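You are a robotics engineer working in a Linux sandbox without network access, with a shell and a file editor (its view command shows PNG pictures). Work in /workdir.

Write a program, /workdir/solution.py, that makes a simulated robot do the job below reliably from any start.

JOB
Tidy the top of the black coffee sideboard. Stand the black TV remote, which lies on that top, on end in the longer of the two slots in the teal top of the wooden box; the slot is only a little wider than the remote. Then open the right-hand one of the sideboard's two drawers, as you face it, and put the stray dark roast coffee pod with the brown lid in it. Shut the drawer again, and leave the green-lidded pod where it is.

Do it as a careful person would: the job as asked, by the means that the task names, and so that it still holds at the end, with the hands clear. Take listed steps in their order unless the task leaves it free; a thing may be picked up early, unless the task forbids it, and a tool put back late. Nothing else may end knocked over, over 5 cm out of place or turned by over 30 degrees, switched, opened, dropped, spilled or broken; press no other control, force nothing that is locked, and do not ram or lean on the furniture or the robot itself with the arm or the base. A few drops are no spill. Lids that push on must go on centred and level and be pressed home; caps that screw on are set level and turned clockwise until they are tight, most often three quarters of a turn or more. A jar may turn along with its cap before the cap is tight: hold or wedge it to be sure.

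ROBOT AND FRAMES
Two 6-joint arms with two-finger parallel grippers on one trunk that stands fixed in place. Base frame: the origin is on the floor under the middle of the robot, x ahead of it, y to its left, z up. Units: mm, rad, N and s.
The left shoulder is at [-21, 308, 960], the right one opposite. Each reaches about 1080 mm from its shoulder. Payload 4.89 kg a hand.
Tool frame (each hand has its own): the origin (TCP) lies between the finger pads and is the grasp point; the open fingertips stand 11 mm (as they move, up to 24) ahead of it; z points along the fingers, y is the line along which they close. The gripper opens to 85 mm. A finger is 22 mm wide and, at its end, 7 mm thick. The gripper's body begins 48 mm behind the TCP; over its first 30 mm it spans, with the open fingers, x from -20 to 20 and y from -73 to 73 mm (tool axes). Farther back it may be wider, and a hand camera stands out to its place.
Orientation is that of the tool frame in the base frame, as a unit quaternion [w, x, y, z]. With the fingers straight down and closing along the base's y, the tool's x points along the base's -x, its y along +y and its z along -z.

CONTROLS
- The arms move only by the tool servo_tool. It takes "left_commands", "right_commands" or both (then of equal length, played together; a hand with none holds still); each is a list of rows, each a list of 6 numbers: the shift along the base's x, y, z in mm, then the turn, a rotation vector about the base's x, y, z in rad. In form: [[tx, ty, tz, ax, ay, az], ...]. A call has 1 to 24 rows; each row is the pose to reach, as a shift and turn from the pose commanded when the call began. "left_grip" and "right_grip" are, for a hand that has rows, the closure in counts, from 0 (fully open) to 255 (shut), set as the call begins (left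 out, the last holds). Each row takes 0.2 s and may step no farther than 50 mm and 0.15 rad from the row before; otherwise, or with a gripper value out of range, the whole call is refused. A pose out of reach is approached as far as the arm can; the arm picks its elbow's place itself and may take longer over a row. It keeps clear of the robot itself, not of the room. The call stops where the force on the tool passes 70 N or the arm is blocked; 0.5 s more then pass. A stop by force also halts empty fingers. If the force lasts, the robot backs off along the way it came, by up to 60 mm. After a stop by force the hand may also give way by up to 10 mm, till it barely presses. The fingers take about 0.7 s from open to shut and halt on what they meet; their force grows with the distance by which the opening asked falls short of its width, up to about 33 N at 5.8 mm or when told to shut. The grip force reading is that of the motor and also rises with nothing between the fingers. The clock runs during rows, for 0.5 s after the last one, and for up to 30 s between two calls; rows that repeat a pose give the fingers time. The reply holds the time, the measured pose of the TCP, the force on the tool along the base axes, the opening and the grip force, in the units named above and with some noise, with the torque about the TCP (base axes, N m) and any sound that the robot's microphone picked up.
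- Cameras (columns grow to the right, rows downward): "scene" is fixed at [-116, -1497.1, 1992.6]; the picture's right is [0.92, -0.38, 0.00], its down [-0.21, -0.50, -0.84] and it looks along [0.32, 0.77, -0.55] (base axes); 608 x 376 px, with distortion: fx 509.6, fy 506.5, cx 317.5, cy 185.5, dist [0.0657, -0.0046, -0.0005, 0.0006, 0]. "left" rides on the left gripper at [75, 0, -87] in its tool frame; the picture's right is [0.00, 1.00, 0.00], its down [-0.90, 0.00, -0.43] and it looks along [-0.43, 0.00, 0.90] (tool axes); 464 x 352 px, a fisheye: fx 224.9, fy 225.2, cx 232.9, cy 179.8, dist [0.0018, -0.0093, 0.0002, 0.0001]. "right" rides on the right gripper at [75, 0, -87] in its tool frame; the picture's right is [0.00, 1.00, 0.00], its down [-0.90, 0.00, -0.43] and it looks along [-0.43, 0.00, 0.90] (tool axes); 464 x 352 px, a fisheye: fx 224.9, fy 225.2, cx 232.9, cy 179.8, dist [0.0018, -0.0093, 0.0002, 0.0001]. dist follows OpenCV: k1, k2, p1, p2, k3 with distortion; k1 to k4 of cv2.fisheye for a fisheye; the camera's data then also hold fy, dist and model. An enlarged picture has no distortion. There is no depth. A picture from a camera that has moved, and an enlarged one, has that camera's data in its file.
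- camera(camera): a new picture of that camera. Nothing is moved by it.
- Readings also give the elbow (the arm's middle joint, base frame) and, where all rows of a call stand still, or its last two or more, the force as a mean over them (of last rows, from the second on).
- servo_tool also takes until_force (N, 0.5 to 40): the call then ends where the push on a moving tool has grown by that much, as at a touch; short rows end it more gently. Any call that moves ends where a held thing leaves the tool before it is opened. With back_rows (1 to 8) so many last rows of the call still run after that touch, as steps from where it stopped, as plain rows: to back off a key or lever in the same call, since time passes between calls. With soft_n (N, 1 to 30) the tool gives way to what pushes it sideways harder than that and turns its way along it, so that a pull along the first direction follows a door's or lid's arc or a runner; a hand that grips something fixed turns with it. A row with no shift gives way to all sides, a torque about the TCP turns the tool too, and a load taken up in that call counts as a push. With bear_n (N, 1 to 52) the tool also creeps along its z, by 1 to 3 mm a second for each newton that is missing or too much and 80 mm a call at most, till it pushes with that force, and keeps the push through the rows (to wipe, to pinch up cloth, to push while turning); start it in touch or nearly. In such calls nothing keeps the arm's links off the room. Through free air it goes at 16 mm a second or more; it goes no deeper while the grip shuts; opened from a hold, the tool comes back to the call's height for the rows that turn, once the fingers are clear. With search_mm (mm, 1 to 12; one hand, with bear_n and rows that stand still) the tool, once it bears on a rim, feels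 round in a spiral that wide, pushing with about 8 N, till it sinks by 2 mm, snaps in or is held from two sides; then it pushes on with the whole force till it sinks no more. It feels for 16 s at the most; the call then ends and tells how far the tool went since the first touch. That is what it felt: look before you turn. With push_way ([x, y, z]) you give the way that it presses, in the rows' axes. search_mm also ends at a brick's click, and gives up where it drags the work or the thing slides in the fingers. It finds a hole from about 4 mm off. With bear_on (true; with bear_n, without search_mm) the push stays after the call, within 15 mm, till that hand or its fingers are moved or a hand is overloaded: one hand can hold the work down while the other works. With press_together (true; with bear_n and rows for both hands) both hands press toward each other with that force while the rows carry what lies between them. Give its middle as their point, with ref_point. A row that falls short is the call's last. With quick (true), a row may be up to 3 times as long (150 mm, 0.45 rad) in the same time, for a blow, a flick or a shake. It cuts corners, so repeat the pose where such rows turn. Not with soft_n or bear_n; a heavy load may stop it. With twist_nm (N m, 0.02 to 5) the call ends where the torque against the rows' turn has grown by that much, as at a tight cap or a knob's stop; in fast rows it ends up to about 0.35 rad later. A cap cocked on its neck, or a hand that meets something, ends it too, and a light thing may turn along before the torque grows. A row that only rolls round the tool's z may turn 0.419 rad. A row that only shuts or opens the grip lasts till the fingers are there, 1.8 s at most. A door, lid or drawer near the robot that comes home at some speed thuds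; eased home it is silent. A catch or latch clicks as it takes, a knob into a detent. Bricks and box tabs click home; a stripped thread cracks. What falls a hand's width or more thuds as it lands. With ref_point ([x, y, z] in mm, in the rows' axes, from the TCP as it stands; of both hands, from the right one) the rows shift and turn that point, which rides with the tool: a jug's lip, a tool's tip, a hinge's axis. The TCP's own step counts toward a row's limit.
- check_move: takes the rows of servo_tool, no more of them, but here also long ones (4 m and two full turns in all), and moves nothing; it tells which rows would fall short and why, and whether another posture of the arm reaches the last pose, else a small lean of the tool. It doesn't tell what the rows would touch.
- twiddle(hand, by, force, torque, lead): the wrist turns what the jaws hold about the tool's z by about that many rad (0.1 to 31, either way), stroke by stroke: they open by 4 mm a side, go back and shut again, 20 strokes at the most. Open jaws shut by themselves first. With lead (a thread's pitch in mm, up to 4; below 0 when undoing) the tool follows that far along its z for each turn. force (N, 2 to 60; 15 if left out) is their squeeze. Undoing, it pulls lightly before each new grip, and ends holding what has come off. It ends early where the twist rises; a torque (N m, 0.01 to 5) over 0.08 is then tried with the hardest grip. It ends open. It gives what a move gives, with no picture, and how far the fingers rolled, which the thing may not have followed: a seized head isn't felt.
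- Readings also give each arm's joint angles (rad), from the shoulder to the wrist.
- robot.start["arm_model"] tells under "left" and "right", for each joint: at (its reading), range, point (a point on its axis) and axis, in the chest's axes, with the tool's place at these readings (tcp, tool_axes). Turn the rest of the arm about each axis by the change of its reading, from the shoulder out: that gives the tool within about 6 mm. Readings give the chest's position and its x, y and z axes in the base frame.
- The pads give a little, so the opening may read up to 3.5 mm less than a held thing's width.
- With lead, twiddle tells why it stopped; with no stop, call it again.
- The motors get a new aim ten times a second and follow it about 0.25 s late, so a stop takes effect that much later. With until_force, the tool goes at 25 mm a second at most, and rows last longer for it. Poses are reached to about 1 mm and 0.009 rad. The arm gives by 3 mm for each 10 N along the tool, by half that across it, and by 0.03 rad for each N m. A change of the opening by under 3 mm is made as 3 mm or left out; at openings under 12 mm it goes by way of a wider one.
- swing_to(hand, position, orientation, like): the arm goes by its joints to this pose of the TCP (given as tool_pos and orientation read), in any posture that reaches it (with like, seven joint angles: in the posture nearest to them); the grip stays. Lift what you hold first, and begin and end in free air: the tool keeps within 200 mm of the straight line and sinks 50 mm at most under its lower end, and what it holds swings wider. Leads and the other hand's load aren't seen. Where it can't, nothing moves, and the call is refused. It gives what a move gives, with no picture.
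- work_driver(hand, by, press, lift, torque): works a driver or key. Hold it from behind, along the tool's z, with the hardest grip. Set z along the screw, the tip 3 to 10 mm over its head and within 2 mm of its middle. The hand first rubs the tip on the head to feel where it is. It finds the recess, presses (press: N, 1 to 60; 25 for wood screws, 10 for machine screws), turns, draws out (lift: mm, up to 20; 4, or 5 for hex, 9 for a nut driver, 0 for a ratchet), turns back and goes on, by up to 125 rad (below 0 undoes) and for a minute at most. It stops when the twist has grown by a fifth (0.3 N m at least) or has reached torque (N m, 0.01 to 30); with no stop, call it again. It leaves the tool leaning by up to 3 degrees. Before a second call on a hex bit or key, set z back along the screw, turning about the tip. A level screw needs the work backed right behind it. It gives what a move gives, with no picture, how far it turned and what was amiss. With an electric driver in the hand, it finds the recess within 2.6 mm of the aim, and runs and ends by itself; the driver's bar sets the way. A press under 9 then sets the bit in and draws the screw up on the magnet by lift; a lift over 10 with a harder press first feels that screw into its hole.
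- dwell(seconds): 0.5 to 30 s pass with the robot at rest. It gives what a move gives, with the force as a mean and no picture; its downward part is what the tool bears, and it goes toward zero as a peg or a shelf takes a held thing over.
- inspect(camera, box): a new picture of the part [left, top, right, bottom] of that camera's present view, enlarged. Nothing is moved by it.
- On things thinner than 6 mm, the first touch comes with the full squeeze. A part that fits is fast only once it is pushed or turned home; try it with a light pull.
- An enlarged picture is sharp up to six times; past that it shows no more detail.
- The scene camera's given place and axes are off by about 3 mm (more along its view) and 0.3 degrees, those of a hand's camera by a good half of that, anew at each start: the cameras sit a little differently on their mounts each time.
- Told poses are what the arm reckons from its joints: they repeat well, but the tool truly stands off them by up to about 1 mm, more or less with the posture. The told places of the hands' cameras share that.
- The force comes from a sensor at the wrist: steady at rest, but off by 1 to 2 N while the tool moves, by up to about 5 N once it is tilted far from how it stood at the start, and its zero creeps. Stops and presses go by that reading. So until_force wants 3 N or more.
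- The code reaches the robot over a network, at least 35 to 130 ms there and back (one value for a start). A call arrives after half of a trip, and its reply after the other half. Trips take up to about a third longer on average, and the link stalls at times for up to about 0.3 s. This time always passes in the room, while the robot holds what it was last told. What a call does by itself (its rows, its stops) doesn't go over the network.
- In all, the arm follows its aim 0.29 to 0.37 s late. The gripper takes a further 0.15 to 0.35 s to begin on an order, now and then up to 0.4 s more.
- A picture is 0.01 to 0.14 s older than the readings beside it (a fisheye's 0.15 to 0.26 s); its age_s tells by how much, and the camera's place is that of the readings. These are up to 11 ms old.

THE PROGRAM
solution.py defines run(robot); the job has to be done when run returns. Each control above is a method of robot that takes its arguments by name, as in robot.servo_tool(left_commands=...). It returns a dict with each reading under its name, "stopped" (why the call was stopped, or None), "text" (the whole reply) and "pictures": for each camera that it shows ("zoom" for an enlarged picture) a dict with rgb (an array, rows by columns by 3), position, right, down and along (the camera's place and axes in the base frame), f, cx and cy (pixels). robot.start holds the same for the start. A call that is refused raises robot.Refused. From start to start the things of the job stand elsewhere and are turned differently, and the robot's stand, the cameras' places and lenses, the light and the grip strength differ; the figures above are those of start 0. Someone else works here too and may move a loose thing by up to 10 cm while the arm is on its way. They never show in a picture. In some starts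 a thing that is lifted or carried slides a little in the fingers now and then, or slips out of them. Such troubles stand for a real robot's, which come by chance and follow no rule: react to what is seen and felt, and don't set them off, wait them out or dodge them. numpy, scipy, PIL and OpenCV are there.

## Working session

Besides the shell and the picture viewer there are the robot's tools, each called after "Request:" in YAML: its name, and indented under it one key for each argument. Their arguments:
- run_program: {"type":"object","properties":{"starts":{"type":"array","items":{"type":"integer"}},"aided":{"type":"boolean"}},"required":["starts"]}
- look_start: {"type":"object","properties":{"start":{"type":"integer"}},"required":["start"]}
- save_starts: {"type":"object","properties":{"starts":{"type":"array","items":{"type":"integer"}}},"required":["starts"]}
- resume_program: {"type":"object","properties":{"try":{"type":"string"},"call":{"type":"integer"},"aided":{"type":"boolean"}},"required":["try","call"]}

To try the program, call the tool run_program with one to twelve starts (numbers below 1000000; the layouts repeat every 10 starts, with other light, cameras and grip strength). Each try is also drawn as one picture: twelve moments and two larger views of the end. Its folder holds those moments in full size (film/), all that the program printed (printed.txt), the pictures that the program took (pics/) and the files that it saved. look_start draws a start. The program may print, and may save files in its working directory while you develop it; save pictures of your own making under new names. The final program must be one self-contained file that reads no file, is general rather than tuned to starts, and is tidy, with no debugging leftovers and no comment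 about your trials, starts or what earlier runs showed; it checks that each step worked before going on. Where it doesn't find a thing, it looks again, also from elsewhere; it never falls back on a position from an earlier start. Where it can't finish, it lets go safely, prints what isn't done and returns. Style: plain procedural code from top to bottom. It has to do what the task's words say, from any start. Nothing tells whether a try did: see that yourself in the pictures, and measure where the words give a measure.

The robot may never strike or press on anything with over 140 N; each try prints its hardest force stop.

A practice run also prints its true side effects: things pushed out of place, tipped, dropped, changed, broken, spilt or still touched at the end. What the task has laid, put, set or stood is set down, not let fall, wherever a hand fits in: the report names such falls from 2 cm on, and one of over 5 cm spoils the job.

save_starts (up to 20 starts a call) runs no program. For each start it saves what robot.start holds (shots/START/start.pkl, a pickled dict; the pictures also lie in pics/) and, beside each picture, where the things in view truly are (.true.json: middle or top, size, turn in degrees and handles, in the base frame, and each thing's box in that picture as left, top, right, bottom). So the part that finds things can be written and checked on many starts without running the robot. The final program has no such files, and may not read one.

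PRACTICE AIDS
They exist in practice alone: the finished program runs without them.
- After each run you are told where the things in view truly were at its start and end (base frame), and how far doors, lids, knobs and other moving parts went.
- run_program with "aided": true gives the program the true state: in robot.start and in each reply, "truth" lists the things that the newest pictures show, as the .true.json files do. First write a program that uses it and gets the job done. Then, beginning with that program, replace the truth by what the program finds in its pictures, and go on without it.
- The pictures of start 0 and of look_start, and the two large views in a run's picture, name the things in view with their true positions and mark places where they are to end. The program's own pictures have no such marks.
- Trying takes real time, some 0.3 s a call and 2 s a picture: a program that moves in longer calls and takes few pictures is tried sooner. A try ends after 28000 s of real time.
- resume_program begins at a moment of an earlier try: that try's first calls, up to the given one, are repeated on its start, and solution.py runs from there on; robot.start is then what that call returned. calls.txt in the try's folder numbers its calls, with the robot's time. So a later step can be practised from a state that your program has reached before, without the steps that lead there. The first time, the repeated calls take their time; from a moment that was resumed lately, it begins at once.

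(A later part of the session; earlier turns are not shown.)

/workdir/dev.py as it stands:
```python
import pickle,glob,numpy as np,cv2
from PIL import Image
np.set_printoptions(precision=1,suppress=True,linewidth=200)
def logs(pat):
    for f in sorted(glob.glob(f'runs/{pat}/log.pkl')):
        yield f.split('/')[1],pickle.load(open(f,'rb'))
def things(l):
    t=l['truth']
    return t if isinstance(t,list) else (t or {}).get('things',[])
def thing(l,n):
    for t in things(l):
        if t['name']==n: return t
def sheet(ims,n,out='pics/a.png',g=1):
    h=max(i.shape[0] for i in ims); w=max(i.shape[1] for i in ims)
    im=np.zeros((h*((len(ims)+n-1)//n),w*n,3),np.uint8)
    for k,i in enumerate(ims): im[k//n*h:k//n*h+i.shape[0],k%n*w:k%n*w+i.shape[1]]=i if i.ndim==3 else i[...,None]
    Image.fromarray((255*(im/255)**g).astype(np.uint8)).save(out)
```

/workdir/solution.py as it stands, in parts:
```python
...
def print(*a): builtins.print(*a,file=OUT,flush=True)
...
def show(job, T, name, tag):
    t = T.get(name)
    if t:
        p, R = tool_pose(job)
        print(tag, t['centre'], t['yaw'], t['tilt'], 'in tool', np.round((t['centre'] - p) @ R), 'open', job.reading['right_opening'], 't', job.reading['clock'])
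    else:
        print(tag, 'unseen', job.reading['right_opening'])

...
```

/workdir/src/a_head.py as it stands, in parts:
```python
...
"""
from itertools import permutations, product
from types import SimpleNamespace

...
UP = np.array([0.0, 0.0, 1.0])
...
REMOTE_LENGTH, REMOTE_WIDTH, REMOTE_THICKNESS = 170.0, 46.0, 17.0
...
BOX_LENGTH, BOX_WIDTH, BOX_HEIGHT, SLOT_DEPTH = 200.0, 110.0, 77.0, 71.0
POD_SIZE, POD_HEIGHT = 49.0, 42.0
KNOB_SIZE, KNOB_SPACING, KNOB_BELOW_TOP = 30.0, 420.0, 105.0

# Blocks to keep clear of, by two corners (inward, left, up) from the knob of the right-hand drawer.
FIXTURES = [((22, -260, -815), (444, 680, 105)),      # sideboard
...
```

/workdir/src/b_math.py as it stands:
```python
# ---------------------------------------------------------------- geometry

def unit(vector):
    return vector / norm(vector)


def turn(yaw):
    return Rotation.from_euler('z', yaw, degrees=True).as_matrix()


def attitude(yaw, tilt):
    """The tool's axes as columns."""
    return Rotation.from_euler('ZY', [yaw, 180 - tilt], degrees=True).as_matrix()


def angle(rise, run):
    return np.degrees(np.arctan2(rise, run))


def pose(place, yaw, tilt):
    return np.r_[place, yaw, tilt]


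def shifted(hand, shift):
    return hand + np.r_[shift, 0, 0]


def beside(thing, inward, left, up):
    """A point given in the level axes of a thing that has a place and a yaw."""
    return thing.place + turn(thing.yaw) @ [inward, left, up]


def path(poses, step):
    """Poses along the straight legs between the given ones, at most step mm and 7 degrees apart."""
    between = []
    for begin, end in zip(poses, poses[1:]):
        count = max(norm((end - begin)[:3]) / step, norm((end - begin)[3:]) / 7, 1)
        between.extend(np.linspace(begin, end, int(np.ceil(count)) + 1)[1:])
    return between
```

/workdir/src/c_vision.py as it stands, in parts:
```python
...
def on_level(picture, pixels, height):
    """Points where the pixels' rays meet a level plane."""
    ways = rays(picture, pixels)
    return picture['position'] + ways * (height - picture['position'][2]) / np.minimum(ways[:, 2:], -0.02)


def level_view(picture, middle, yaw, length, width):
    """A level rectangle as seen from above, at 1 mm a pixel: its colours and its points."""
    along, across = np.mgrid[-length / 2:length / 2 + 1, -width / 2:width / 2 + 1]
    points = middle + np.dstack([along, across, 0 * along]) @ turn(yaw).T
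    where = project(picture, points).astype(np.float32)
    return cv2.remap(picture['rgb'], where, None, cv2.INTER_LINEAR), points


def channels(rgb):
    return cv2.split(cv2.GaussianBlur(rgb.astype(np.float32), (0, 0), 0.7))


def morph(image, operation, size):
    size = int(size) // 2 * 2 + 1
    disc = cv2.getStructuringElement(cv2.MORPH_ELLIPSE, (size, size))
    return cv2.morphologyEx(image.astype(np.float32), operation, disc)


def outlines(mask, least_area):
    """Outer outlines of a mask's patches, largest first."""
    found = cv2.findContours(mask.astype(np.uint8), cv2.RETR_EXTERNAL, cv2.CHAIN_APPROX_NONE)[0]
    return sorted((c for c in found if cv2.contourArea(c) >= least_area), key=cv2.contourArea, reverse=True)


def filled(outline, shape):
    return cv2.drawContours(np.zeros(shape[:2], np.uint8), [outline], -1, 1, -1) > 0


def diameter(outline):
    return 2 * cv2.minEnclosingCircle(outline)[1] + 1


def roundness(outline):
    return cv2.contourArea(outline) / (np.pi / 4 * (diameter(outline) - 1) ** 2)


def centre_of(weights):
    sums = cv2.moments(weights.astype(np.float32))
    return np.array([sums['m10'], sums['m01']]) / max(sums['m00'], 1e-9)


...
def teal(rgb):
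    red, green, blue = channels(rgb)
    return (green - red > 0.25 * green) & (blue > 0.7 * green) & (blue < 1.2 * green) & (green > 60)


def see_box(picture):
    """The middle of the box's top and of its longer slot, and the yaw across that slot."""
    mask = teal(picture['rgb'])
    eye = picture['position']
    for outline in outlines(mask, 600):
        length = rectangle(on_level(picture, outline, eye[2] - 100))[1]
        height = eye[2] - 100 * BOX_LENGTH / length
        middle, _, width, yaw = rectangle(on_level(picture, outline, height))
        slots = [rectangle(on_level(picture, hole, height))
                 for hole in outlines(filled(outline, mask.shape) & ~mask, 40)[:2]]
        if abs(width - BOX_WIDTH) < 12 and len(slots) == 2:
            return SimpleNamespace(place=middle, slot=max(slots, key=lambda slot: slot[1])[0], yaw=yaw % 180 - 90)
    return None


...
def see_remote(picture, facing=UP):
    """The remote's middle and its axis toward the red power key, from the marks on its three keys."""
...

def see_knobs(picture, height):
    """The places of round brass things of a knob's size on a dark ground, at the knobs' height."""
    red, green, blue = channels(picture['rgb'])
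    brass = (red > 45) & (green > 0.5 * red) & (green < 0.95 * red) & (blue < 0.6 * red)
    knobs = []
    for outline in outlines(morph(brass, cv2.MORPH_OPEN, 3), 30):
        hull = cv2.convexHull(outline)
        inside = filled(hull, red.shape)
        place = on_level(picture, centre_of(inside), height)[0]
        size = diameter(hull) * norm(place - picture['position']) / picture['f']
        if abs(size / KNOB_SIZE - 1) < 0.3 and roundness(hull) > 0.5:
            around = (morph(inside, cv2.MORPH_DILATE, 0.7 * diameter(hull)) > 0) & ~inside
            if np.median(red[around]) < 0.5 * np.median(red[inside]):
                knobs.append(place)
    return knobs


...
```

```bash
cd /workdir; python3 - <<'E'
import re
s=open('src/c_vision.py').read()
i=s.index('def see_knobs')
s=s[:i]+'''def ruddiness(red, green, blue):
    """About 0.35 for wood and brass, 0.5 for brown and orange, whatever the brightness."""
    return (red - green) / np.maximum(red - blue, 1)


def see_knobs(picture, height):
    """The places of round brass things of a knob's size on a dark ground, at the knobs' height."""
    red, green, blue = channels(picture['rgb'])
    brass = (red > 45) & (green > 0.5 * red) & (green < 0.95 * red) & (blue < 0.6 * red)
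    knobs = []
    for outline in outlines(morph(brass, cv2.MORPH_OPEN, 3), 30):
        hull = cv2.convexHull(outline)
        inside = filled(hull, red.shape)
        place = on_level(picture, centre_of(inside), height)[0]
        size = diameter(hull) * norm(place - picture['position']) / picture['f']
        if abs(size / KNOB_SIZE - 1) < 0.3 and roundness(hull) > 0.5:
            around = (morph(inside, cv2.MORPH_DILATE, 0.7 * diameter(hull)) > 0) & ~inside
            if (np.median(red[around]) < 0.5 * np.median(red[inside])
                    and np.median(ruddiness(red, green, blue)[inside]) < 0.47):
                knobs.append(place)
    return knobs


def see_drawers(picture, height):
    """The right-hand one of the pair of knobs, and the yaw into the sideboard."""
    for right, left in permutations(see_knobs(picture, height), 2):
        yaw = angle(right[0] - left[0], left[1] - right[1])
        if abs(norm(left - right) - KNOB_SPACING) < 25 and abs(yaw) < 30:
            return SimpleNamespace(place=right, yaw=yaw)
    return None


def see_knob(picture, front, out):
    """The knob on the right-hand drawer's line of travel that is nearest to where it is expected."""
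    knobs = [knob for knob in see_knobs(picture, front.place[2]) if abs(seen_from(front, knob)[1]) < 25]
    return min(knobs, key=lambda knob: abs(seen_from(front, knob)[0] + out), default=None)


def see_upright_pods(picture, area):
    """Pods with a brown, white-lettered lid that stand in a level area."""
    rgb, points = level_view(picture, area, POD_HEIGHT)
    red, green, blue = channels(rgb)
    warm = (red > 45) & (green > 0.4 * red) & (green < 0.8 * red) & (blue < 0.85 * green)
    for least_ruddiness in (0.43, 0.39, 0.47):
        brown = warm & (ruddiness(red, green, blue) > least_ruddiness)
        for outline in outlines(morph(morph(brown, cv2.MORPH_CLOSE, 3), cv2.MORPH_OPEN, 3), 500):
            hull = cv2.convexHull(outline)
            lid = filled(hull, red.shape)
            if abs(diameter(hull) / POD_SIZE - 0.97) < 0.17 and roundness(hull) > 0.75:
                lettering = lid & (blue >= np.percentile(blue[lid], 93))
                if np.median(red[lid & brown]) < 0.8 * np.median(red[lettering]):
                    yield SimpleNamespace(place=points[lid].mean(axis=0) - POD_HEIGHT * UP, upright=True)


def see_toppled_pods(picture, area):
    """Pods in a level area whose white cup is not hidden under its lid."""
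    rgb, points = level_view(picture, area, POD_SIZE / 2)
    red, green, blue = channels(rgb)
    white = (green > 100) & (blue > 0.68 * red) & (red > 0.85 * green)
    for outline in outlines(morph(white, cv2.MORPH_OPEN, 21), 800):
        if diameter(outline) < 1.5 * POD_SIZE:
            cup = points[filled(outline, red.shape)]
            yield SimpleNamespace(place=cup.mean(axis=0) - POD_SIZE / 2 * UP, upright=False)


def bare_wood(rgb):
    red, green, blue = channels(rgb)
    return (red > green) & (blue < 0.7 * red) & (ruddiness(red, green, blue) < 0.46)


'''
s=s.replace('''def level_view(picture, middle, yaw, length, width):
    """A level rectangle as seen from above, at 1 mm a pixel: its colours and its points."""
    along, across = np.mgrid[-length / 2:length / 2 + 1, -width / 2:width / 2 + 1]
    points = middle + np.dstack([along, across, 0 * along]) @ turn(yaw).T
''','''def level_view(picture, area, above=0):
    """The plane at some height over a level area, at 1 mm a pixel: its colours and its points."""
    inward, left = np.mgrid[-area.half[0]:area.half[0], -area.half[1]:area.half[1]]
    points = area.place + np.dstack([inward, left, 0 * left + above]) @ turn(area.yaw).T
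''')
open('src/c_vision.py','w').write(s)
s=open('src/b_math.py').read()
s=s.replace('''def path(poses''','''def seen_from(thing, points):
    """The reverse of beside: how far inward, left and up of the thing the points lie."""
    return (points - thing.place) @ turn(thing.yaw)


def block(thing, low, high):
    """A block, or a level area, between two corners given beside a thing."""
    low, high = np.array(low), np.array(high)
    return SimpleNamespace(place=beside(thing, *(low + high) / 2), yaw=thing.yaw, half=(high - low) / 2)


def distance_to(solid, points):
    """How far the points lie outside a block; below zero inside it."""
    over = np.abs(seen_from(solid, points)) - solid.half
    return norm(np.maximum(over, 0), axis=-1) + np.minimum(over.max(axis=-1), 0)


def path(poses''')
open('src/b_math.py','w').write(s)
s=open('src/c_vision.py').read()
s=s.replace('''            return SimpleNamespace(place=middle, slot=max(slots, key=lambda slot: slot[1])[0], yaw=yaw % 180 - 90)
''','''            across = yaw % 180 - 90
            long_slot = max(slots, key=lambda slot: slot[1])[0]
            return SimpleNamespace(place=middle, yaw=across, slot=SimpleNamespace(place=long_slot, yaw=across))
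''').replace('''"""The middle of the box's top and of its longer slot, and the yaw across that slot."""''','''"""The middle of the box's top and of its longer slot, with the yaw across them."""''')
open('src/c_vision.py','w').write(s)
s=open('src/a_head.py').read()
i=s.index('# Blocks to keep')
s=s[:i]+'''# Blocks to keep clear of, by two corners (inward, left, up) from the right-hand drawer's knob.
SIDEBOARD = [((22, -260, -815), (444, 680, 105))]
FIXTURES = [((457, -1000, -815), (600, 1000, 1000)),  # wall
            ((217, 15, 105), (364, 295, 365)),        # brewer
            ((72, 15, 250), (317, 165, 403)),         # its head
            ((89, 15, 105), (217, 165, 132)),         # its drip tray
            ((422, -28, 105), (457, 12, 270))]        # its plug
DRAWER = [((24, -205, -80), (42, 205, 66)),           # front
          ((42, -195, -60), (300, -180, 46)),         # right side
          ((42, 180, -60), (300, 195, 46)),           # left side
          ((122, -180, -44), (300, 180, -2))]         # rows of pods
DRAWER_FLOOR = -44.0
DRAWER_PULL = 205.0

# The hands.
LEFT_REST = np.array([410.0, 190.0, 1200.0, 0.0, 0.0])
RIGHT_REST = np.array([430.0, -280.0, 1180.0, 0.0, 0.0])
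YAW_LIMIT = 166.0
OPENING = 70.0
FINGER_REACH = 21.2  # of the fingertips beyond the TCP, when closed on the remote or the pod
HAND_BALLS = np.array(  # x, y, z and radius, in the tool frame, of balls that cover the open hand
    [(x, side * y, z, radius) for x in (-7, 7) for side in (-1, 1) for y, z, radius in
     ((39, 11, 5), (39, 1, 5), (39, -9, 5), (42, -19, 8), (54, -32, 13), (56, -56, 13), (56, -88, 14), (20, -68, 20))]
    + [(81, 0, -98, 26), (55, 0, -120, 18), (-36, 0, -96, 27), (-36, 0, -112, 27)]
    + [(0, 0, z, 40) for z in range(-115, -180, -20)] + [(0, 0, z, 46) for z in range(-190, -275, -20)])


class Trouble(Exception):
    """A step did not work out."""


'''
open('src/a_head.py','w').write(s)
E
cat > src/d_motion.py <<'E'
# ---------------------------------------------------------------- moving the hand

def tool_axes(job, side='right'):
    w, x, y, z = job.reading[side + '_orientation']
    return Rotation.from_quat([x, y, z, w]).as_matrix()


def present_pose(job, side='right'):
    axes = tool_axes(job, side)
    yaw = angle(-axes[0, 1], axes[1, 1])
    ahead, _, up = axes[:, 2] @ turn(yaw)
    return pose(job.reading[side + '_tool_pos'], yaw, angle(ahead, -up))


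def servo(job, goals, step, side='right', **options):
    """Pass through the poses in straight lines; tells why the hand stopped on the way, if it did."""
    poses = path([present_pose(job, side), *goals], step)
    for first in range(0, len(poses), 24):
        place, axes = present_pose(job, side)[:3], tool_axes(job, side)
        rows = [np.r_[hand[:3] - place, Rotation.from_matrix(attitude(*hand[3:]) @ axes.T).as_rotvec()].tolist()
                for hand in poses[first:first + 24]]
        job.reading = job.robot.servo_tool(**{side + '_commands': rows}, **options)
        if job.reading['stopped']:
            return job.reading['stopped']
    return None


def move(job, *goals, step=30, side='right'):
    """A move through free air."""
    stopped = servo(job, goals, step, side)
    if stopped or norm(present_pose(job, side) - goals[-1]) > 15:
        raise Trouble(stopped or 'the hand fell short of its goal')


def clearance(job, poses, ignoring=()):
    """The least gap between the hand, at any of the poses, and the things in the room."""
    poses = np.array(poses)
    axes = Rotation.from_euler('ZY', poses[:, 3:] * [1, -1] + [0, 180], degrees=True).as_matrix()
    centres = poses[:, None, :3] + HAND_BALLS[:, :3] @ axes.transpose(0, 2, 1)
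    return min(((distance_to(solid, centres) - HAND_BALLS[:, 3]).min()
                for name, solids in job.room.items() if name not in ignoring for solid in solids), default=np.inf)


def travel(job, goal):
    """Take the empty hand to a pose by the simplest route that keeps clear of the room."""
    begin = present_pose(job)
    raised = [shifted(hand, max(RIGHT_REST[2] - hand[2], 0) * UP) for hand in (begin, goal)]
    resting = [pose(RIGHT_REST[:3], *hand[3:]) for hand in (begin, goal)]
    routes = [[goal], [*raised, goal], [*resting, goal], [raised[0], *resting, raised[1], goal]]
    move(job, *max(routes, key=lambda route: min(clearance(job, path([begin, *route], 15)), 15)), step=40)


def look(job):
    job.reading = job.robot.dwell(seconds=0.5)
    return job.robot.camera(camera='right')['pictures']['right']


def search(job, vantages, see):
    """Look from one vantage after the other till see finds something in the picture."""
    for vantage in vantages:
        travel(job, vantage)
        found = see(look(job))
        if found is not None:
            return found
    return None


def vantages_beside(thing, *views):
    """Hand poses for views given as (inward, left, up, yaw, tilt) beside a thing."""
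    return [pose(beside(thing, *view[:3]), thing.yaw + view[3], view[4]) for view in views]


# ---------------------------------------------------------------- gripping

def grip(job, opening):
    job.asked = opening
    job.reading = job.robot.servo_tool(right_commands=[[0.0] * 6], right_grip=round(255 * (1 - opening / 85)))


def holding(job):
    return job.asked < OPENING and job.reading['right_opening'] > job.asked + 2


def check_grip(job):
    if not holding(job):
        raise Trouble('it slipped out of the fingers')


def close_on(job, grasp, width, opening):
    """Feel down to a grasp and ask for the opening; the fingers have to halt at about the width."""
    servo(job, [grasp], 6, until_force=8)
    if norm(present_pose(job) - grasp) > 8:
        raise Trouble('the fingers met something on their way')
    grip(job, opening)
    if not holding(job) or abs(job.reading['right_opening'] - width) > 8:
        raise Trouble('the fingers did not close on it')


def hover_over(job, thing, see, grasps, rate):
    """Come down over a loose thing in two stages, looking at each, and follow it if it has moved.

    Returns the thing as last seen and the best of its grasps.
    """
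    grip(job, OPENING)
    height, choice = None, None
    for _ in range(7):
        if height is None:
            height, choice = 90, np.argmax([rate(thing, grasp) for grasp in grasps(thing)])
        aim = grasps(thing)[choice]
        if clearance(job, [aim], ignoring=('sideboard', 'pod')) < -3:
            raise Trouble('there is no room for the hand')
        travel(job, shifted(aim, height * UP))
        thing = see(look(job))
        if thing is None:
            break
        if norm(grasps(thing)[choice] - aim) > 10:
            height = None
        elif height > 30:
            height = 30
        else:
            return thing, grasps(thing)[choice]
    raise Trouble('it is no longer where it was seen')


def set_down(job, goal):
    """Lower what is held till a touch is felt twice at one height; tells how far above the goal that is."""
    servo(job, [shifted(goal, 14 * UP)], 6, until_force=6)
    before = np.inf
    check_grip(job)
    while servo(job, [shifted(goal, -15 * UP)], 1, until_force=4):
        check_grip(job)
        above = present_pose(job)[2] - goal[2]
        if before - above < 1.5:
            return above
        before = above
    return np.inf


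def release(job):
    """Open the fingers and draw them back."""
    grip(job, OPENING)
    move(job, shifted(present_pose(job), 40 * UP - 50 * tool_axes(job)[:, 2]), step=15)


def let_go_safely(job):
    """Put down anything loose that is still held, and leave whatever the fingers are near."""
    job.reading = job.robot.dwell(seconds=1)
    if holding(job) and job.reading['right_opening'] > KNOB_SIZE + 4:
        servo(job, [shifted(present_pose(job), -220 * UP)], 4, until_force=5)
    if present_pose(job)[2] < RIGHT_REST[2] - 50 or job.asked < OPENING:
        release(job)


E
cat > src/e_steps.py <<'E'
# ---------------------------------------------------------------- getting to know the room

def find_box(job):
    """Find the box from afar, then measure it from above."""
    box = search(job, [shifted(RIGHT_REST, shift) for shift in ((0, 0, 0), (40, -120, 0), (-30, 120, 0))], see_box)
    if box is not None:
        box = search(job, vantages_beside(box, (70, 0, 140, 0, 0), (40, -20, 180, 0, 0), (0, 0, 200, 0, 0)), see_box)
    if box is None:
        raise Trouble('the box is not to be seen')
    job.box, job.top = box, box.place[2] - BOX_HEIGHT
    job.room['box'] = [block(box, (-BOX_WIDTH / 2, -BOX_LENGTH / 2, -BOX_HEIGHT), (BOX_WIDTH / 2, BOX_LENGTH / 2, 0))]


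def place_sideboard(job, front):
    job.front = front
    job.room['sideboard'] = [block(front, *corners) for corners in SIDEBOARD]
    job.room['fixtures'] = [block(front, *corners) for corners in FIXTURES]
    place_drawer(job, front.place)


def place_drawer(job, knob):
    job.out = -seen_from(job.front, knob)[0]
    job.drawer = SimpleNamespace(place=beside(job.front, -job.out, 0, 0), yaw=job.front.yaw)
    job.room['drawer'] = [block(job.drawer, *corners) for corners in DRAWER]


def survey(job):
    """Move the left hand aside; find the box, the right-hand drawer and the stray pod."""
    move(job, LEFT_REST, side='left')
    find_box(job)
    travel(job, RIGHT_REST)
    vantages = vantages_beside(job.box, (-250, 240, 20, 15, 25), (-270, 280, 0, 10, 35), (-240, 160, 50, 30, 25))
    front = search(job, vantages, lambda picture: see_drawers(picture, job.top - KNOB_BELOW_TOP))
    if front is None:
        raise Trouble('the knobs of the drawers are not to be seen')
    place_sideboard(job, front)
    place_sideboard(job, SimpleNamespace(place=find_knob(job), yaw=front.yaw))
    find_pod(job)


# ---------------------------------------------------------------- the remote

def hold_of(hand, remote):
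    """How the remote sits in the hand: its free end in the tool frame, and the hand's tilt when it is level."""
    axes = attitude(*hand[3:])
    way = remote.axis @ axes
    way *= np.sign(way[0])
    foot = (remote.place - hand[:3]) @ axes + REMOTE_LENGTH / 2 * way
    return SimpleNamespace(foot=foot * [1, 0, 1], tilt=angle(-way[2], way[0]))


def measure_hold(job, hold):
    """The hold as the camera shows it now; the former one if the keys don't show."""
    remote = see_remote(look(job), facing=-tool_axes(job)[:, 2])
    check_grip(job)
    return hold if remote is None else hold_of(present_pose(job), remote)


def carrying(hold, foot, yaw, incline):
    """The hand's pose with the remote's free end at foot and its other end raised by incline."""
    return pose(foot - attitude(yaw, incline + hold.tilt) @ hold.foot, yaw, incline + hold.tilt)


def seated(job, hold, inward=0, left=0):
    return carrying(hold, beside(job.box.slot, 1.5 + inward, left, -SLOT_DEPTH), job.box.yaw, 90)


def behind_box(job, hold, yaw, lift, incline):
    """The hand's pose with the remote over the free part of the top, where it can be turned round."""
    middle = beside(job.box.slot, 162, 0, REMOTE_THICKNESS / 2 + lift - BOX_HEIGHT)
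    return carrying(hold, middle - REMOTE_LENGTH / 2 * turn(yaw)[:, 0], yaw, incline)


def turning(job, hold, yaw, final_yaw, lift):
    return [behind_box(job, hold, between, lift, max(-hold.tilt, 0)) for between in np.linspace(yaw, final_yaw, 7)]


def remote_grasps(remote):
    """Grasps across the remote near either end, with the other end on the camera's side."""
    grasps = []
    for way, reach, lean in product((remote.axis, -remote.axis), (35, 40), (0, -10, -20, 10)):
        yaw, incline = angle(way[1], way[0]), angle(way[2], norm(way[:2]))
        face = -attitude(yaw, incline)[:, 2]
        sine, cosine = np.sin(np.radians(lean)), np.cos(np.radians(lean))
        above = FINGER_REACH * cosine + 11 * abs(sine) + 2.5 - REMOTE_THICKNESS / 2
        grasps.append(pose(remote.place + (reach - 14 * sine) * way + above * face, yaw, incline + lean))
    return grasps


def rate_remote_grasp(job, remote, grasp):
    """Room for the hand counts first, at the remote and at the slot; then an upright hand."""
    if abs(grasp[3]) > YAW_LIMIT:
        return -np.inf
    hold = hold_of(grasp, remote)
    taking = clearance(job, path([shifted(grasp, 90 * UP), grasp], 30), ignoring=('sideboard', 'remote'))
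    standing = clearance(job, [seated(job, hold)], ignoring=('remote',))
    power_key_up = remote.axis @ turn(grasp[3])[:, 0] > 0
    return min(taking, 20) + 0.5 * np.clip(standing, 0, 15) - 0.2 * abs(hold.tilt) - 0.1 * hold.foot[0] + 2 * power_key_up


def pick_remote(job):
    """Take the remote and turn it square to the box; returns the hold and its height over the top."""
    vantages = vantages_beside(job.box.slot, (150, 0, 135, 0, 0), (150, 0, 170, -90, 0), (150, -20, 170, 90, 0),
                               (40, -30, 200, 0, 0), (80, 50, 200, 0, 0), (-120, 0, 200, 0, 0))
    remote = search(job, vantages, see_remote)
    if remote is None:
        raise Trouble('the remote is not to be seen')
    job.room['remote'] = []
    remote, grasp = hover_over(job, remote, see_remote, remote_grasps, partial(rate_remote_grasp, job))
    close_on(job, grasp, REMOTE_WIDTH, 30)
    job.room['remote'] = [block(job.box.slot, (-15, -25, 0), (15, 25, REMOTE_LENGTH - SLOT_DEPTH + 4))]
    hold = measure_hold(job, hold_of(grasp, remote))
    flat_behind_box = remote.place[2] < job.top + 22 and seen_from(job.box, remote.place)[0] > BOX_WIDTH / 2 + 15
    lift = 20 if flat_behind_box else BOX_HEIGHT + 35
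    move(job, shifted(grasp, lift * UP), *turning(job, hold, grasp[3], job.box.yaw, lift), step=20)
    return measure_hold(job, hold), lift


def fits(job, hold):
    return clearance(job, [seated(job, hold)], ignoring=('remote',)) > 2


def lower_into_slot(job, hold):
    """From above the slot, feel the remote down to its floor; tells whether it got there."""
    above = (SLOT_DEPTH + 22) * UP
    for offset in ((0, 0), (0, 0), (6, 0), (-6, 0), (0, 8), (0, -8)):
        hold = measure_hold(job, hold)
        if not fits(job, hold):
            break
        seat = seated(job, hold, *offset)
        move(job, shifted(seat, above))
        if set_down(job, seat) < 12:
            return True
        move(job, shifted(seat, above), step=10)
    return False


def lay_remote_down(job, hold, lift):
    yaw = max(job.box.yaw + np.array([0, 90, -90]),
              key=lambda yaw: min(clearance(job, [behind_box(job, hold, yaw, 0, 0)], ignoring=('sideboard',)), 20))
    move(job, *turning(job, hold, job.box.yaw, yaw, lift), behind_box(job, hold, yaw, 20, 0), step=20)
    set_down(job, behind_box(job, hold, yaw, 0, 0))
    release(job)


def remote_stands(job):
    """Whether the remote sticks up out of the slot: then it hides the teal behind it, but only from the front."""
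    before, behind = (block(job.box.slot, (inward, -12, 0), (inward + 16, 12, 0)) for inward in (-45, 29))
    from_front, from_back = vantages_beside(job.box.slot, (-65, 0, 190, 0, 0), (135, 0, 190, 0, 0))
    travel(job, from_front)
    picture = look(job)
    if teal(level_view(picture, before)[0]).mean() < 0.5 or teal(level_view(picture, behind)[0]).mean() > 0.5:
        return False
    travel(job, from_back)
    return teal(level_view(look(job), behind)[0]).mean() > 0.5


def stand_remote(job):
    if job.room.get('remote') and remote_stands(job):
        return
    hold, lift = pick_remote(job)
    if fits(job, hold):
        # The remote leans back till it is over the slot, so that it would fall on its back if it slipped.
        lowest = REMOTE_THICKNESS / 2 + lift - BOX_HEIGHT
        raising = [carrying(hold, beside(job.box.slot, inward, 0, max(up, lowest)), job.box.yaw, incline)
                   for inward, up, incline in ((80, -48, 35), (78, 25, 60), (0, 22, 90))]
        move(job, *raising, step=20)
        if lower_into_slot(job, hold):
            release(job)
            if not remote_stands(job):
                raise Trouble('it does not show in the slot')
            return
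        move(job, *raising[::-1], step=20)
    lay_remote_down(job, hold, lift)
    find_box(job)
    raise Trouble('it would not go into the slot')


# ---------------------------------------------------------------- the drawer

def knob_grasp(job):
    return pose(beside(job.drawer, -5, 0, 7), job.front.yaw, 35)


def find_knob(job):
    """Look at the right-hand knob from close by, and note how far its drawer stands out."""
    for _ in range(3):
        expected = job.out
        vantages = vantages_beside(job.drawer, (-30, 0, 97, 0, 35), (-50, 0, 130, 0, 35), (-40, -50, 110, 15, 40))
        knob = search(job, vantages, lambda picture: see_knob(picture, job.front, expected))
        if knob is None:
            break
        place_drawer(job, knob)
        if abs(job.out - expected) < 15:
            return knob
    raise Trouble('the knob is not to be seen')


def take_knob(job):
    grip(job, OPENING)
    find_knob(job)
    close_on(job, knob_grasp(job), KNOB_SIZE, 15)


def slide_drawer(job, out, step, **options):
    grasp = shifted(knob_grasp(job), (job.out - out) * turn(job.front.yaw)[:, 0])
    servo(job, [grasp], step, **options)


def leave_knob(job):
    """Let go of the knob and look where it has stayed."""
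    place_drawer(job, present_pose(job)[:3] + job.drawer.place - knob_grasp(job)[:3])
    grip(job, OPENING)
    move(job, shifted(present_pose(job), turn(job.front.yaw) @ [-25, 0, 90]))
    find_knob(job)


def open_drawer(job):
    take_knob(job)
    slide_drawer(job, DRAWER_PULL, 10, soft_n=6)
    leave_knob(job)
    if job.out < DRAWER_PULL - 15:
        raise Trouble('it did not come out far enough')


def shut_drawer(job):
    take_knob(job)
    if job.out > 15:
        slide_drawer(job, 15, 10, soft_n=6)
    slide_drawer(job, -15, 1, until_force=15)
    leave_knob(job)
    if job.out > 4:
        raise Trouble('it still stands out')


# ---------------------------------------------------------------- the pod

def see_pod(job, picture, area):
    """The stray pod in a level area; a toppled one counts only once it has been in the hand."""
    pods = chain(see_upright_pods(picture, area), see_toppled_pods(picture, area) if job.pod_taken else ())
    solids = job.room['fixtures'] + job.room['box']
    return next((pod for pod in pods if all(distance_to(solid, pod.place + 10 * UP) > 5 for solid in solids)), None)


def see_pod_on_top(job, picture):
    return see_pod(job, picture, block(job.front, (5, -270, KNOB_BELOW_TOP), (444, 330, KNOB_BELOW_TOP)))


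def find_pod(job):
    vantages = vantages_beside(job.front, (30, -70, 310, 0, 0), (0, -160, 340, 0, 10), (-40, 60, 320, 0, 10),
                               (200, -100, 360, 0, 0), (330, -140, 340, 0, 0))
    pod = search(job, vantages, partial(see_pod_on_top, job))
    job.room['pod'] = [] if pod is None else [
        block(SimpleNamespace(place=pod.place, yaw=0), (-22, -22, 0), (22, 22, POD_HEIGHT))]
    return pod


def drawer_vantages(job):
    return vantages_beside(job.drawer, (140, 0, 190, 0, 0), (140, -90, 210, 0, 0), (140, 80, 210, 0, 0))


def see_free_spot(job, picture):
    """A bare spot on the drawer's floor between its front and the rows of pods."""
    for left in (0, -60, 60, -110, 110):
        spot = block(job.drawer, (57, left - 45, DRAWER_FLOOR), (107, left + 45, DRAWER_FLOOR))
        if bare_wood(level_view(picture, spot, POD_HEIGHT)[0]).mean() > 0.85:
            return spot.place
    return None


def pod_in_drawer(job):
    floor = block(job.drawer, (35, -190, DRAWER_FLOOR), (job.out + 40, 190, DRAWER_FLOOR))
    return search(job, drawer_vantages(job), lambda picture: see_pod(job, picture, floor)) is not None


def pod_grasps(pod):
    above = POD_HEIGHT + 3 if pod.upright else FINGER_REACH + 6
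    return [pose(pod.place + above * UP, yaw, tilt)
            for yaw, tilt in product(range(-150, 151, 10), (0, -10, 10, -20, 20))]


def pod_placing(job, spot, pod, grasp):
    """The hand's pose with the pod down on the spot, and the room that the hand has there."""
    placings = [pose(spot + grasp[:3] - pod.place, job.front.yaw + yaw, grasp[4]) for yaw in (0, -165, 165)]
    rooms = [clearance(job, path([shifted(hand, 90 * UP), hand], 30), ignoring=('pod',)) for hand in placings]
    return max(zip(placings, rooms), key=lambda pair: min(pair[1], 12) - 0.02 * abs(pair[0][3] - grasp[3]))


def pod_exit(job, grasp):
    """The hand's pose once the pod has been drawn off the top's front edge."""
    return shifted(grasp, turn(job.front.yaw) @ [-55 - seen_from(job.front, grasp[:3])[0], 0, 20])


def rate_pod_grasp(job, spot, pod, grasp):
    """Room for the hand counts first, on the top and in the drawer; then an upright hand and little turning."""
    route = [shifted(grasp, 90 * UP), grasp, shifted(grasp, 20 * UP), pod_exit(job, grasp)]
    taking = clearance(job, path(route, 30), ignoring=('sideboard', 'pod'))
    placing, room = pod_placing(job, spot, pod, grasp)
    return (min(taking, room + 8, 20) - 0.2 * abs(grasp[4])
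            - 0.01 * abs(grasp[3]) - 0.02 * abs(placing[3] - grasp[3]))


def stow_pod(job):
    if job.out < DRAWER_PULL - 15:
        raise Trouble('the drawer is not open')
    spot = search(job, drawer_vantages(job), partial(see_free_spot, job))
    pod = find_pod(job)
    if pod is None and job.pod_taken and pod_in_drawer(job):
        return
    if pod is None or spot is None:
        raise Trouble('the pod is not to be seen' if pod is None else 'the drawer has no room for it')
    pod, grasp = hover_over(job, pod, partial(see_pod_on_top, job), pod_grasps, partial(rate_pod_grasp, job, spot))
    job.pod_taken, job.room['pod'] = True, []
    width = POD_SIZE if pod.upright else POD_HEIGHT
    close_on(job, grasp, width, width - 7)
    placing = pod_placing(job, spot, pod, grasp)[0]
    move(job, shifted(grasp, 20 * UP), pod_exit(job, grasp), shifted(placing, 110 * UP), step=20)
    check_grip(job)
    if set_down(job, placing) > 20:
        raise Trouble('it did not reach the floor of the drawer')
    release(job)
    if not pod_in_drawer(job):
        raise Trouble('it does not show in the drawer')


# ---------------------------------------------------------------- the job

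def attempt(job, step, tries, task):
    """Try a step till it has worked; say so if it hasn't."""
    for _ in range(tries):
        try:
            step(job)
            return True
        except (Trouble, job.robot.Refused) as trouble:
            reason = trouble
        with suppress(Trouble, job.robot.Refused):
            let_go_safely(job)
    print(f'Not done: {task} ({reason}).')
    return False


def run(robot):
    job = SimpleNamespace(robot=robot, reading=robot.start, asked=85, room={}, pod_taken=False)
    if not attempt(job, survey, 2, 'the whole job'):
        return
    attempt(job, stand_remote, 6, 'stand the remote in the slot')
    attempt(job, open_drawer, 3, 'open the right-hand drawer')
    attempt(job, stow_pod, 5, 'put the pod in the drawer')
    if job.out > 4:
        attempt(job, shut_drawer, 3, 'shut the drawer')
    attempt(job, lambda job: travel(job, RIGHT_REST), 2, 'take the hand clear')
E
python3 - <<'E'
s=open('/workdir/src/a_head.py').read()
s=s.replace("from itertools import permutations, product\n","from contextlib import suppress\nfrom functools import partial\nfrom itertools import chain, permutations, product\n")
open('/workdir/src/a_head.py','w').write(s)
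E
cat > src/z_dev.py <<'E'


# ================= development logging
import pickle, sys, traceback, time
_OUT = open('out.txt', 'w')
_LOG = []
_TRUTH = {}
def _say(*a): print(*a, file=_OUT, flush=True)
def _r(v): return np.round(np.array(v, float), 1).tolist()
def look(job):
    job.reading = job.robot.dwell(seconds=0.5)
    r = job.robot.camera(camera='right')
    f = sys._getframe(1); names = []
    while f and len(names) < 3: names.append(f.f_code.co_name); f = f.f_back
    t = r.get('truth'); t = t if isinstance(t, list) else (t or {}).get('things', [])
    _LOG.append(dict(tag='<'.join(names), pic=r['pictures']['right'], truth=t, reading={k: v for k, v in job.reading.items() if k not in ('pictures', 'truth')}))
    keep = {'tv remote': 'R', 'dark roast coffee pod': 'P'}
    _say(f"{job.reading['clock']:.0f} look{len(_LOG)-1}", '<'.join(names), np.round(present_pose(job)).astype(int).tolist(),
         *[f"{keep[x['name']]}{[int(c) for c in x['centre']]}/{x['yaw']:.0f}/{x['tilt']}" for x in t if x['name'] in keep],
         *[f"D{x['now']:.0f}" for x in t if x['name'] == 'coffee pod drawer'])
    return r['pictures']['right']
_servo = servo
def servo(job, goals, step, side='right', **options):
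    s = _servo(job, goals, step, side, **options)
    heard = [l for l in job.reading['text'].split('\n') if 'heard' in l]
    if s or heard or options:
        _say(f"{job.reading['clock']:.0f}   servo", sys._getframe(1).f_code.co_name, options, 'off', _r(present_pose(job, side) - goals[-1]), 'F', job.reading['right_force'], 'w', job.reading['right_opening'], (s or '')[:40], heard)
    return s
def _wrap(name, show):
    f = globals()[name]
    def g(*a, **k):
        v = f(*a, **k); _say('     ', name, show(v, *a)); return v
    globals()[name] = g
_wrap('find_box', lambda v, job: (_r(job.box.slot.place), _r(job.box.yaw)))
_wrap('place_sideboard', lambda v, job, fr: (_r(fr.place), _r(fr.yaw)))
_wrap('find_knob', lambda v, job: (_r(v), _r(job.out)))
_wrap('find_pod', lambda v, job: v and (_r(v.place), v.upright))
_wrap('hover_over', lambda v, job, *a: (_r(v[0].place), _r(v[1]), 'clear', _r(clearance(job, [v[1]], ('sideboard', 'pod')))))
_wrap('measure_hold', lambda v, job, h: (_r(v.foot), _r(v.tilt), 'SAME' if v is h else ''))
_wrap('grip', lambda v, job, o: (o, job.reading['right_opening'], job.reading['right_finger_force']))
_wrap('set_down', lambda v, *a: _r(v))
_wrap('remote_stands', lambda v, *a: v)
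_wrap('pod_in_drawer', lambda v, *a: v)
_attempt = attempt
def attempt(job, step, tries, task):
    def logged(job):
        _say('STEP', task)
        try: step(job)
        except Exception as e:
            _say('TROUBLE', repr(e)[:150]); print(f"{job.reading['clock']:.0f}", task[:12], repr(e)[:70]); raise
    return _attempt(job, logged, tries, task)
_run = run
def run(robot):
    try: _run(robot)
    except Exception: _say(traceback.format_exc()); raise
    finally: pickle.dump(_LOG, open('log.pkl', 'wb'))
E
cat > build.sh <<'E'
#!/bin/bash
# build.sh [extra parts]
cd /workdir
cat src/a_head.py src/b_math.py src/c_vision.py src/d_motion.py src/e_steps.py > final.py
cp final.py vis.py
cat final.py "$@" > solution.py
python3 -m py_compile solution.py && wc -l final.py
E
chmod +x build.sh; ./build.sh src/z_dev.py
cat > t4.py <<'E'
from dev import *
from vis import *
import time
V=lambda *a: np.array(a,float)
def mkjob():
    job=SimpleNamespace(room={},pod_taken=False)
    job.box=SimpleNamespace(place=V(630,-310,997),yaw=0,slot=SimpleNamespace(place=V(630,-261,997),yaw=0)); job.top=920
    job.room['box']=[block(job.box,(-55,-100,-77),(55,100,0))]
    place_sideboard(job,SimpleNamespace(place=V(483,-120,815),yaw=0))
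    return job
if __name__=='__main__':
  for n,L in logs('00[56]_*'):
    job=mkjob()
    l=[l for l in L if l['tag']=='remote1'][0]; t=thing(l,'tv remote'); p=thing(L[1],'dark roast coffee pod')
    pod=SimpleNamespace(place=V(*p['centre'])-[0,0,21],upright=True)
    job.room['pod']=[block(SimpleNamespace(place=pod.place, yaw=0), (-22, -22, 0), (22, 22, POD_HEIGHT))]
    rem=SimpleNamespace(place=V(*t['centre']),axis=turn(t['yaw']+90)[:,0])
    g=max(remote_grasps(rem),key=lambda g:rate_remote_grasp(job,rem,g)); h=hold_of(g,rem)
    s=f"{n[9:]} {g} foot {h.foot} take {clearance(job,[g],('sideboard',)):.0f} seat {clearance(job,[seated(job,h)]):.0f}"
    job.room['remote'] = [block(job.box.slot, (-15, -25, 0), (15, 25, 103))]
    place_drawer(job,V(278,-120,815)); spot=beside(job.drawer,82,0,-44)
    for up in (True,False):
        pod.upright=up
        t0=time.time(); g=max(pod_grasps(pod),key=lambda g:rate_pod_grasp(job,spot,pod,g)); pl,room=pod_placing(job,spot,pod,g)
        s+=f" | {g[3:]} take {clearance(job,[g],('sideboard','pod')):.0f} put {pl[3]:.0f} {room:.0f}"
    print(s,pod.place[:2],round(time.time()-t0,1))
E
python3 t4.py
```

```text
844 final.py
2 [ 812.6 -214.2  944.8 -161.   -10. ] foot [117.7  -0.   37.8] take 30 seat 37 | [-60. -10.] take 13 put 0 20 | [-70.   0.] take 9 put 0 2 [ 547. -162.] 0.3
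0 [ 847.3 -351.2  943.2 -113.     0. ] foot [120.    0.   15.2] take 24 seat 19 | [110.  10.] take 19 put 165 12 | [10.  0.] take 12 put 0 2 [ 534. -159.] 0.3
1 [ 846.  -338.4  943.2  -42.     0. ] foot [120.   -0.   15.2] take 37 seat 19 | [90. 20.] take 15 put 165 13 | [-60. -10.] take 11 put 0 2 [ 550. -157.] 0.3
12 [ 812.6 -214.2  944.8 -161.   -10. ] foot [117.7  -0.   37.8] take 30 seat 37 | [-60. -10.] take 13 put 0 20 | [-70.   0.] take 9 put 0 2 [ 547. -162.] 0.3
3 [ 833.4 -351.9  943.2  -86.     0. ] foot [120.   -0.   15.2] take 36 seat 14 | [-60.   0.] take 17 put 0 13 | [-20.   0.] take 11 put 0 2 [ 550. -200.] 0.3
4 [ 778.4 -254.9  943.2 -137.     0. ] foot [120.   -0.   15.2] take 37 seat 19 | [80. 10.] take 11 put 165 12 | [80. 10.] take 10 put 165 1 [ 565. -161.] 0.3
5 [ 770.7 -210.4  943.2  144.     0. ] foot [120.   -0.   15.2] take 34 seat 14 | [-60.   0.] take 17 put 0 13 | [-20.   0.] take 11 put 0 2 [ 550. -200.] 0.3
6 [ 855.9 -231.   943.2   20.     0. ] foot [120.    0.   15.2] take 23 seat 19 | [90. 10.] take 14 put 165 12 | [-50.   0.] take 8 put 0 2 [ 572. -165.] 0.3
7 [ 792.1 -271.8  943.2  117.     0. ] foot [120.    0.   15.2] take 41 seat 19 | [10.  0.] take 20 put 0 13 | [0. 0.] take 25 put 0 2 [ 526. -173.] 0.3
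8 [ 814.7 -238.5  943.2  150.     0. ] foot [120.   -0.   15.2] take 29 seat 19 | [70. 20.] take 12 put 165 13 | [70. 20.] take 4 put 165 3 [ 579. -150.] 0.3
9 [ 831.3 -204.8  943.2   78.     0. ] foot [120.    0.   15.2] take 38 seat 19 | [110.  10.] take 18 put 165 12 | [10.  0.] take 11 put 0 2 [ 535. -159.] 0.3
```

```bash
cd /workdir; sed -i 's/else FINGER_REACH + 6/else FINGER_REACH + 12/' src/e_steps.py; ./build.sh src/z_dev.py
```

```text
844 final.py
```

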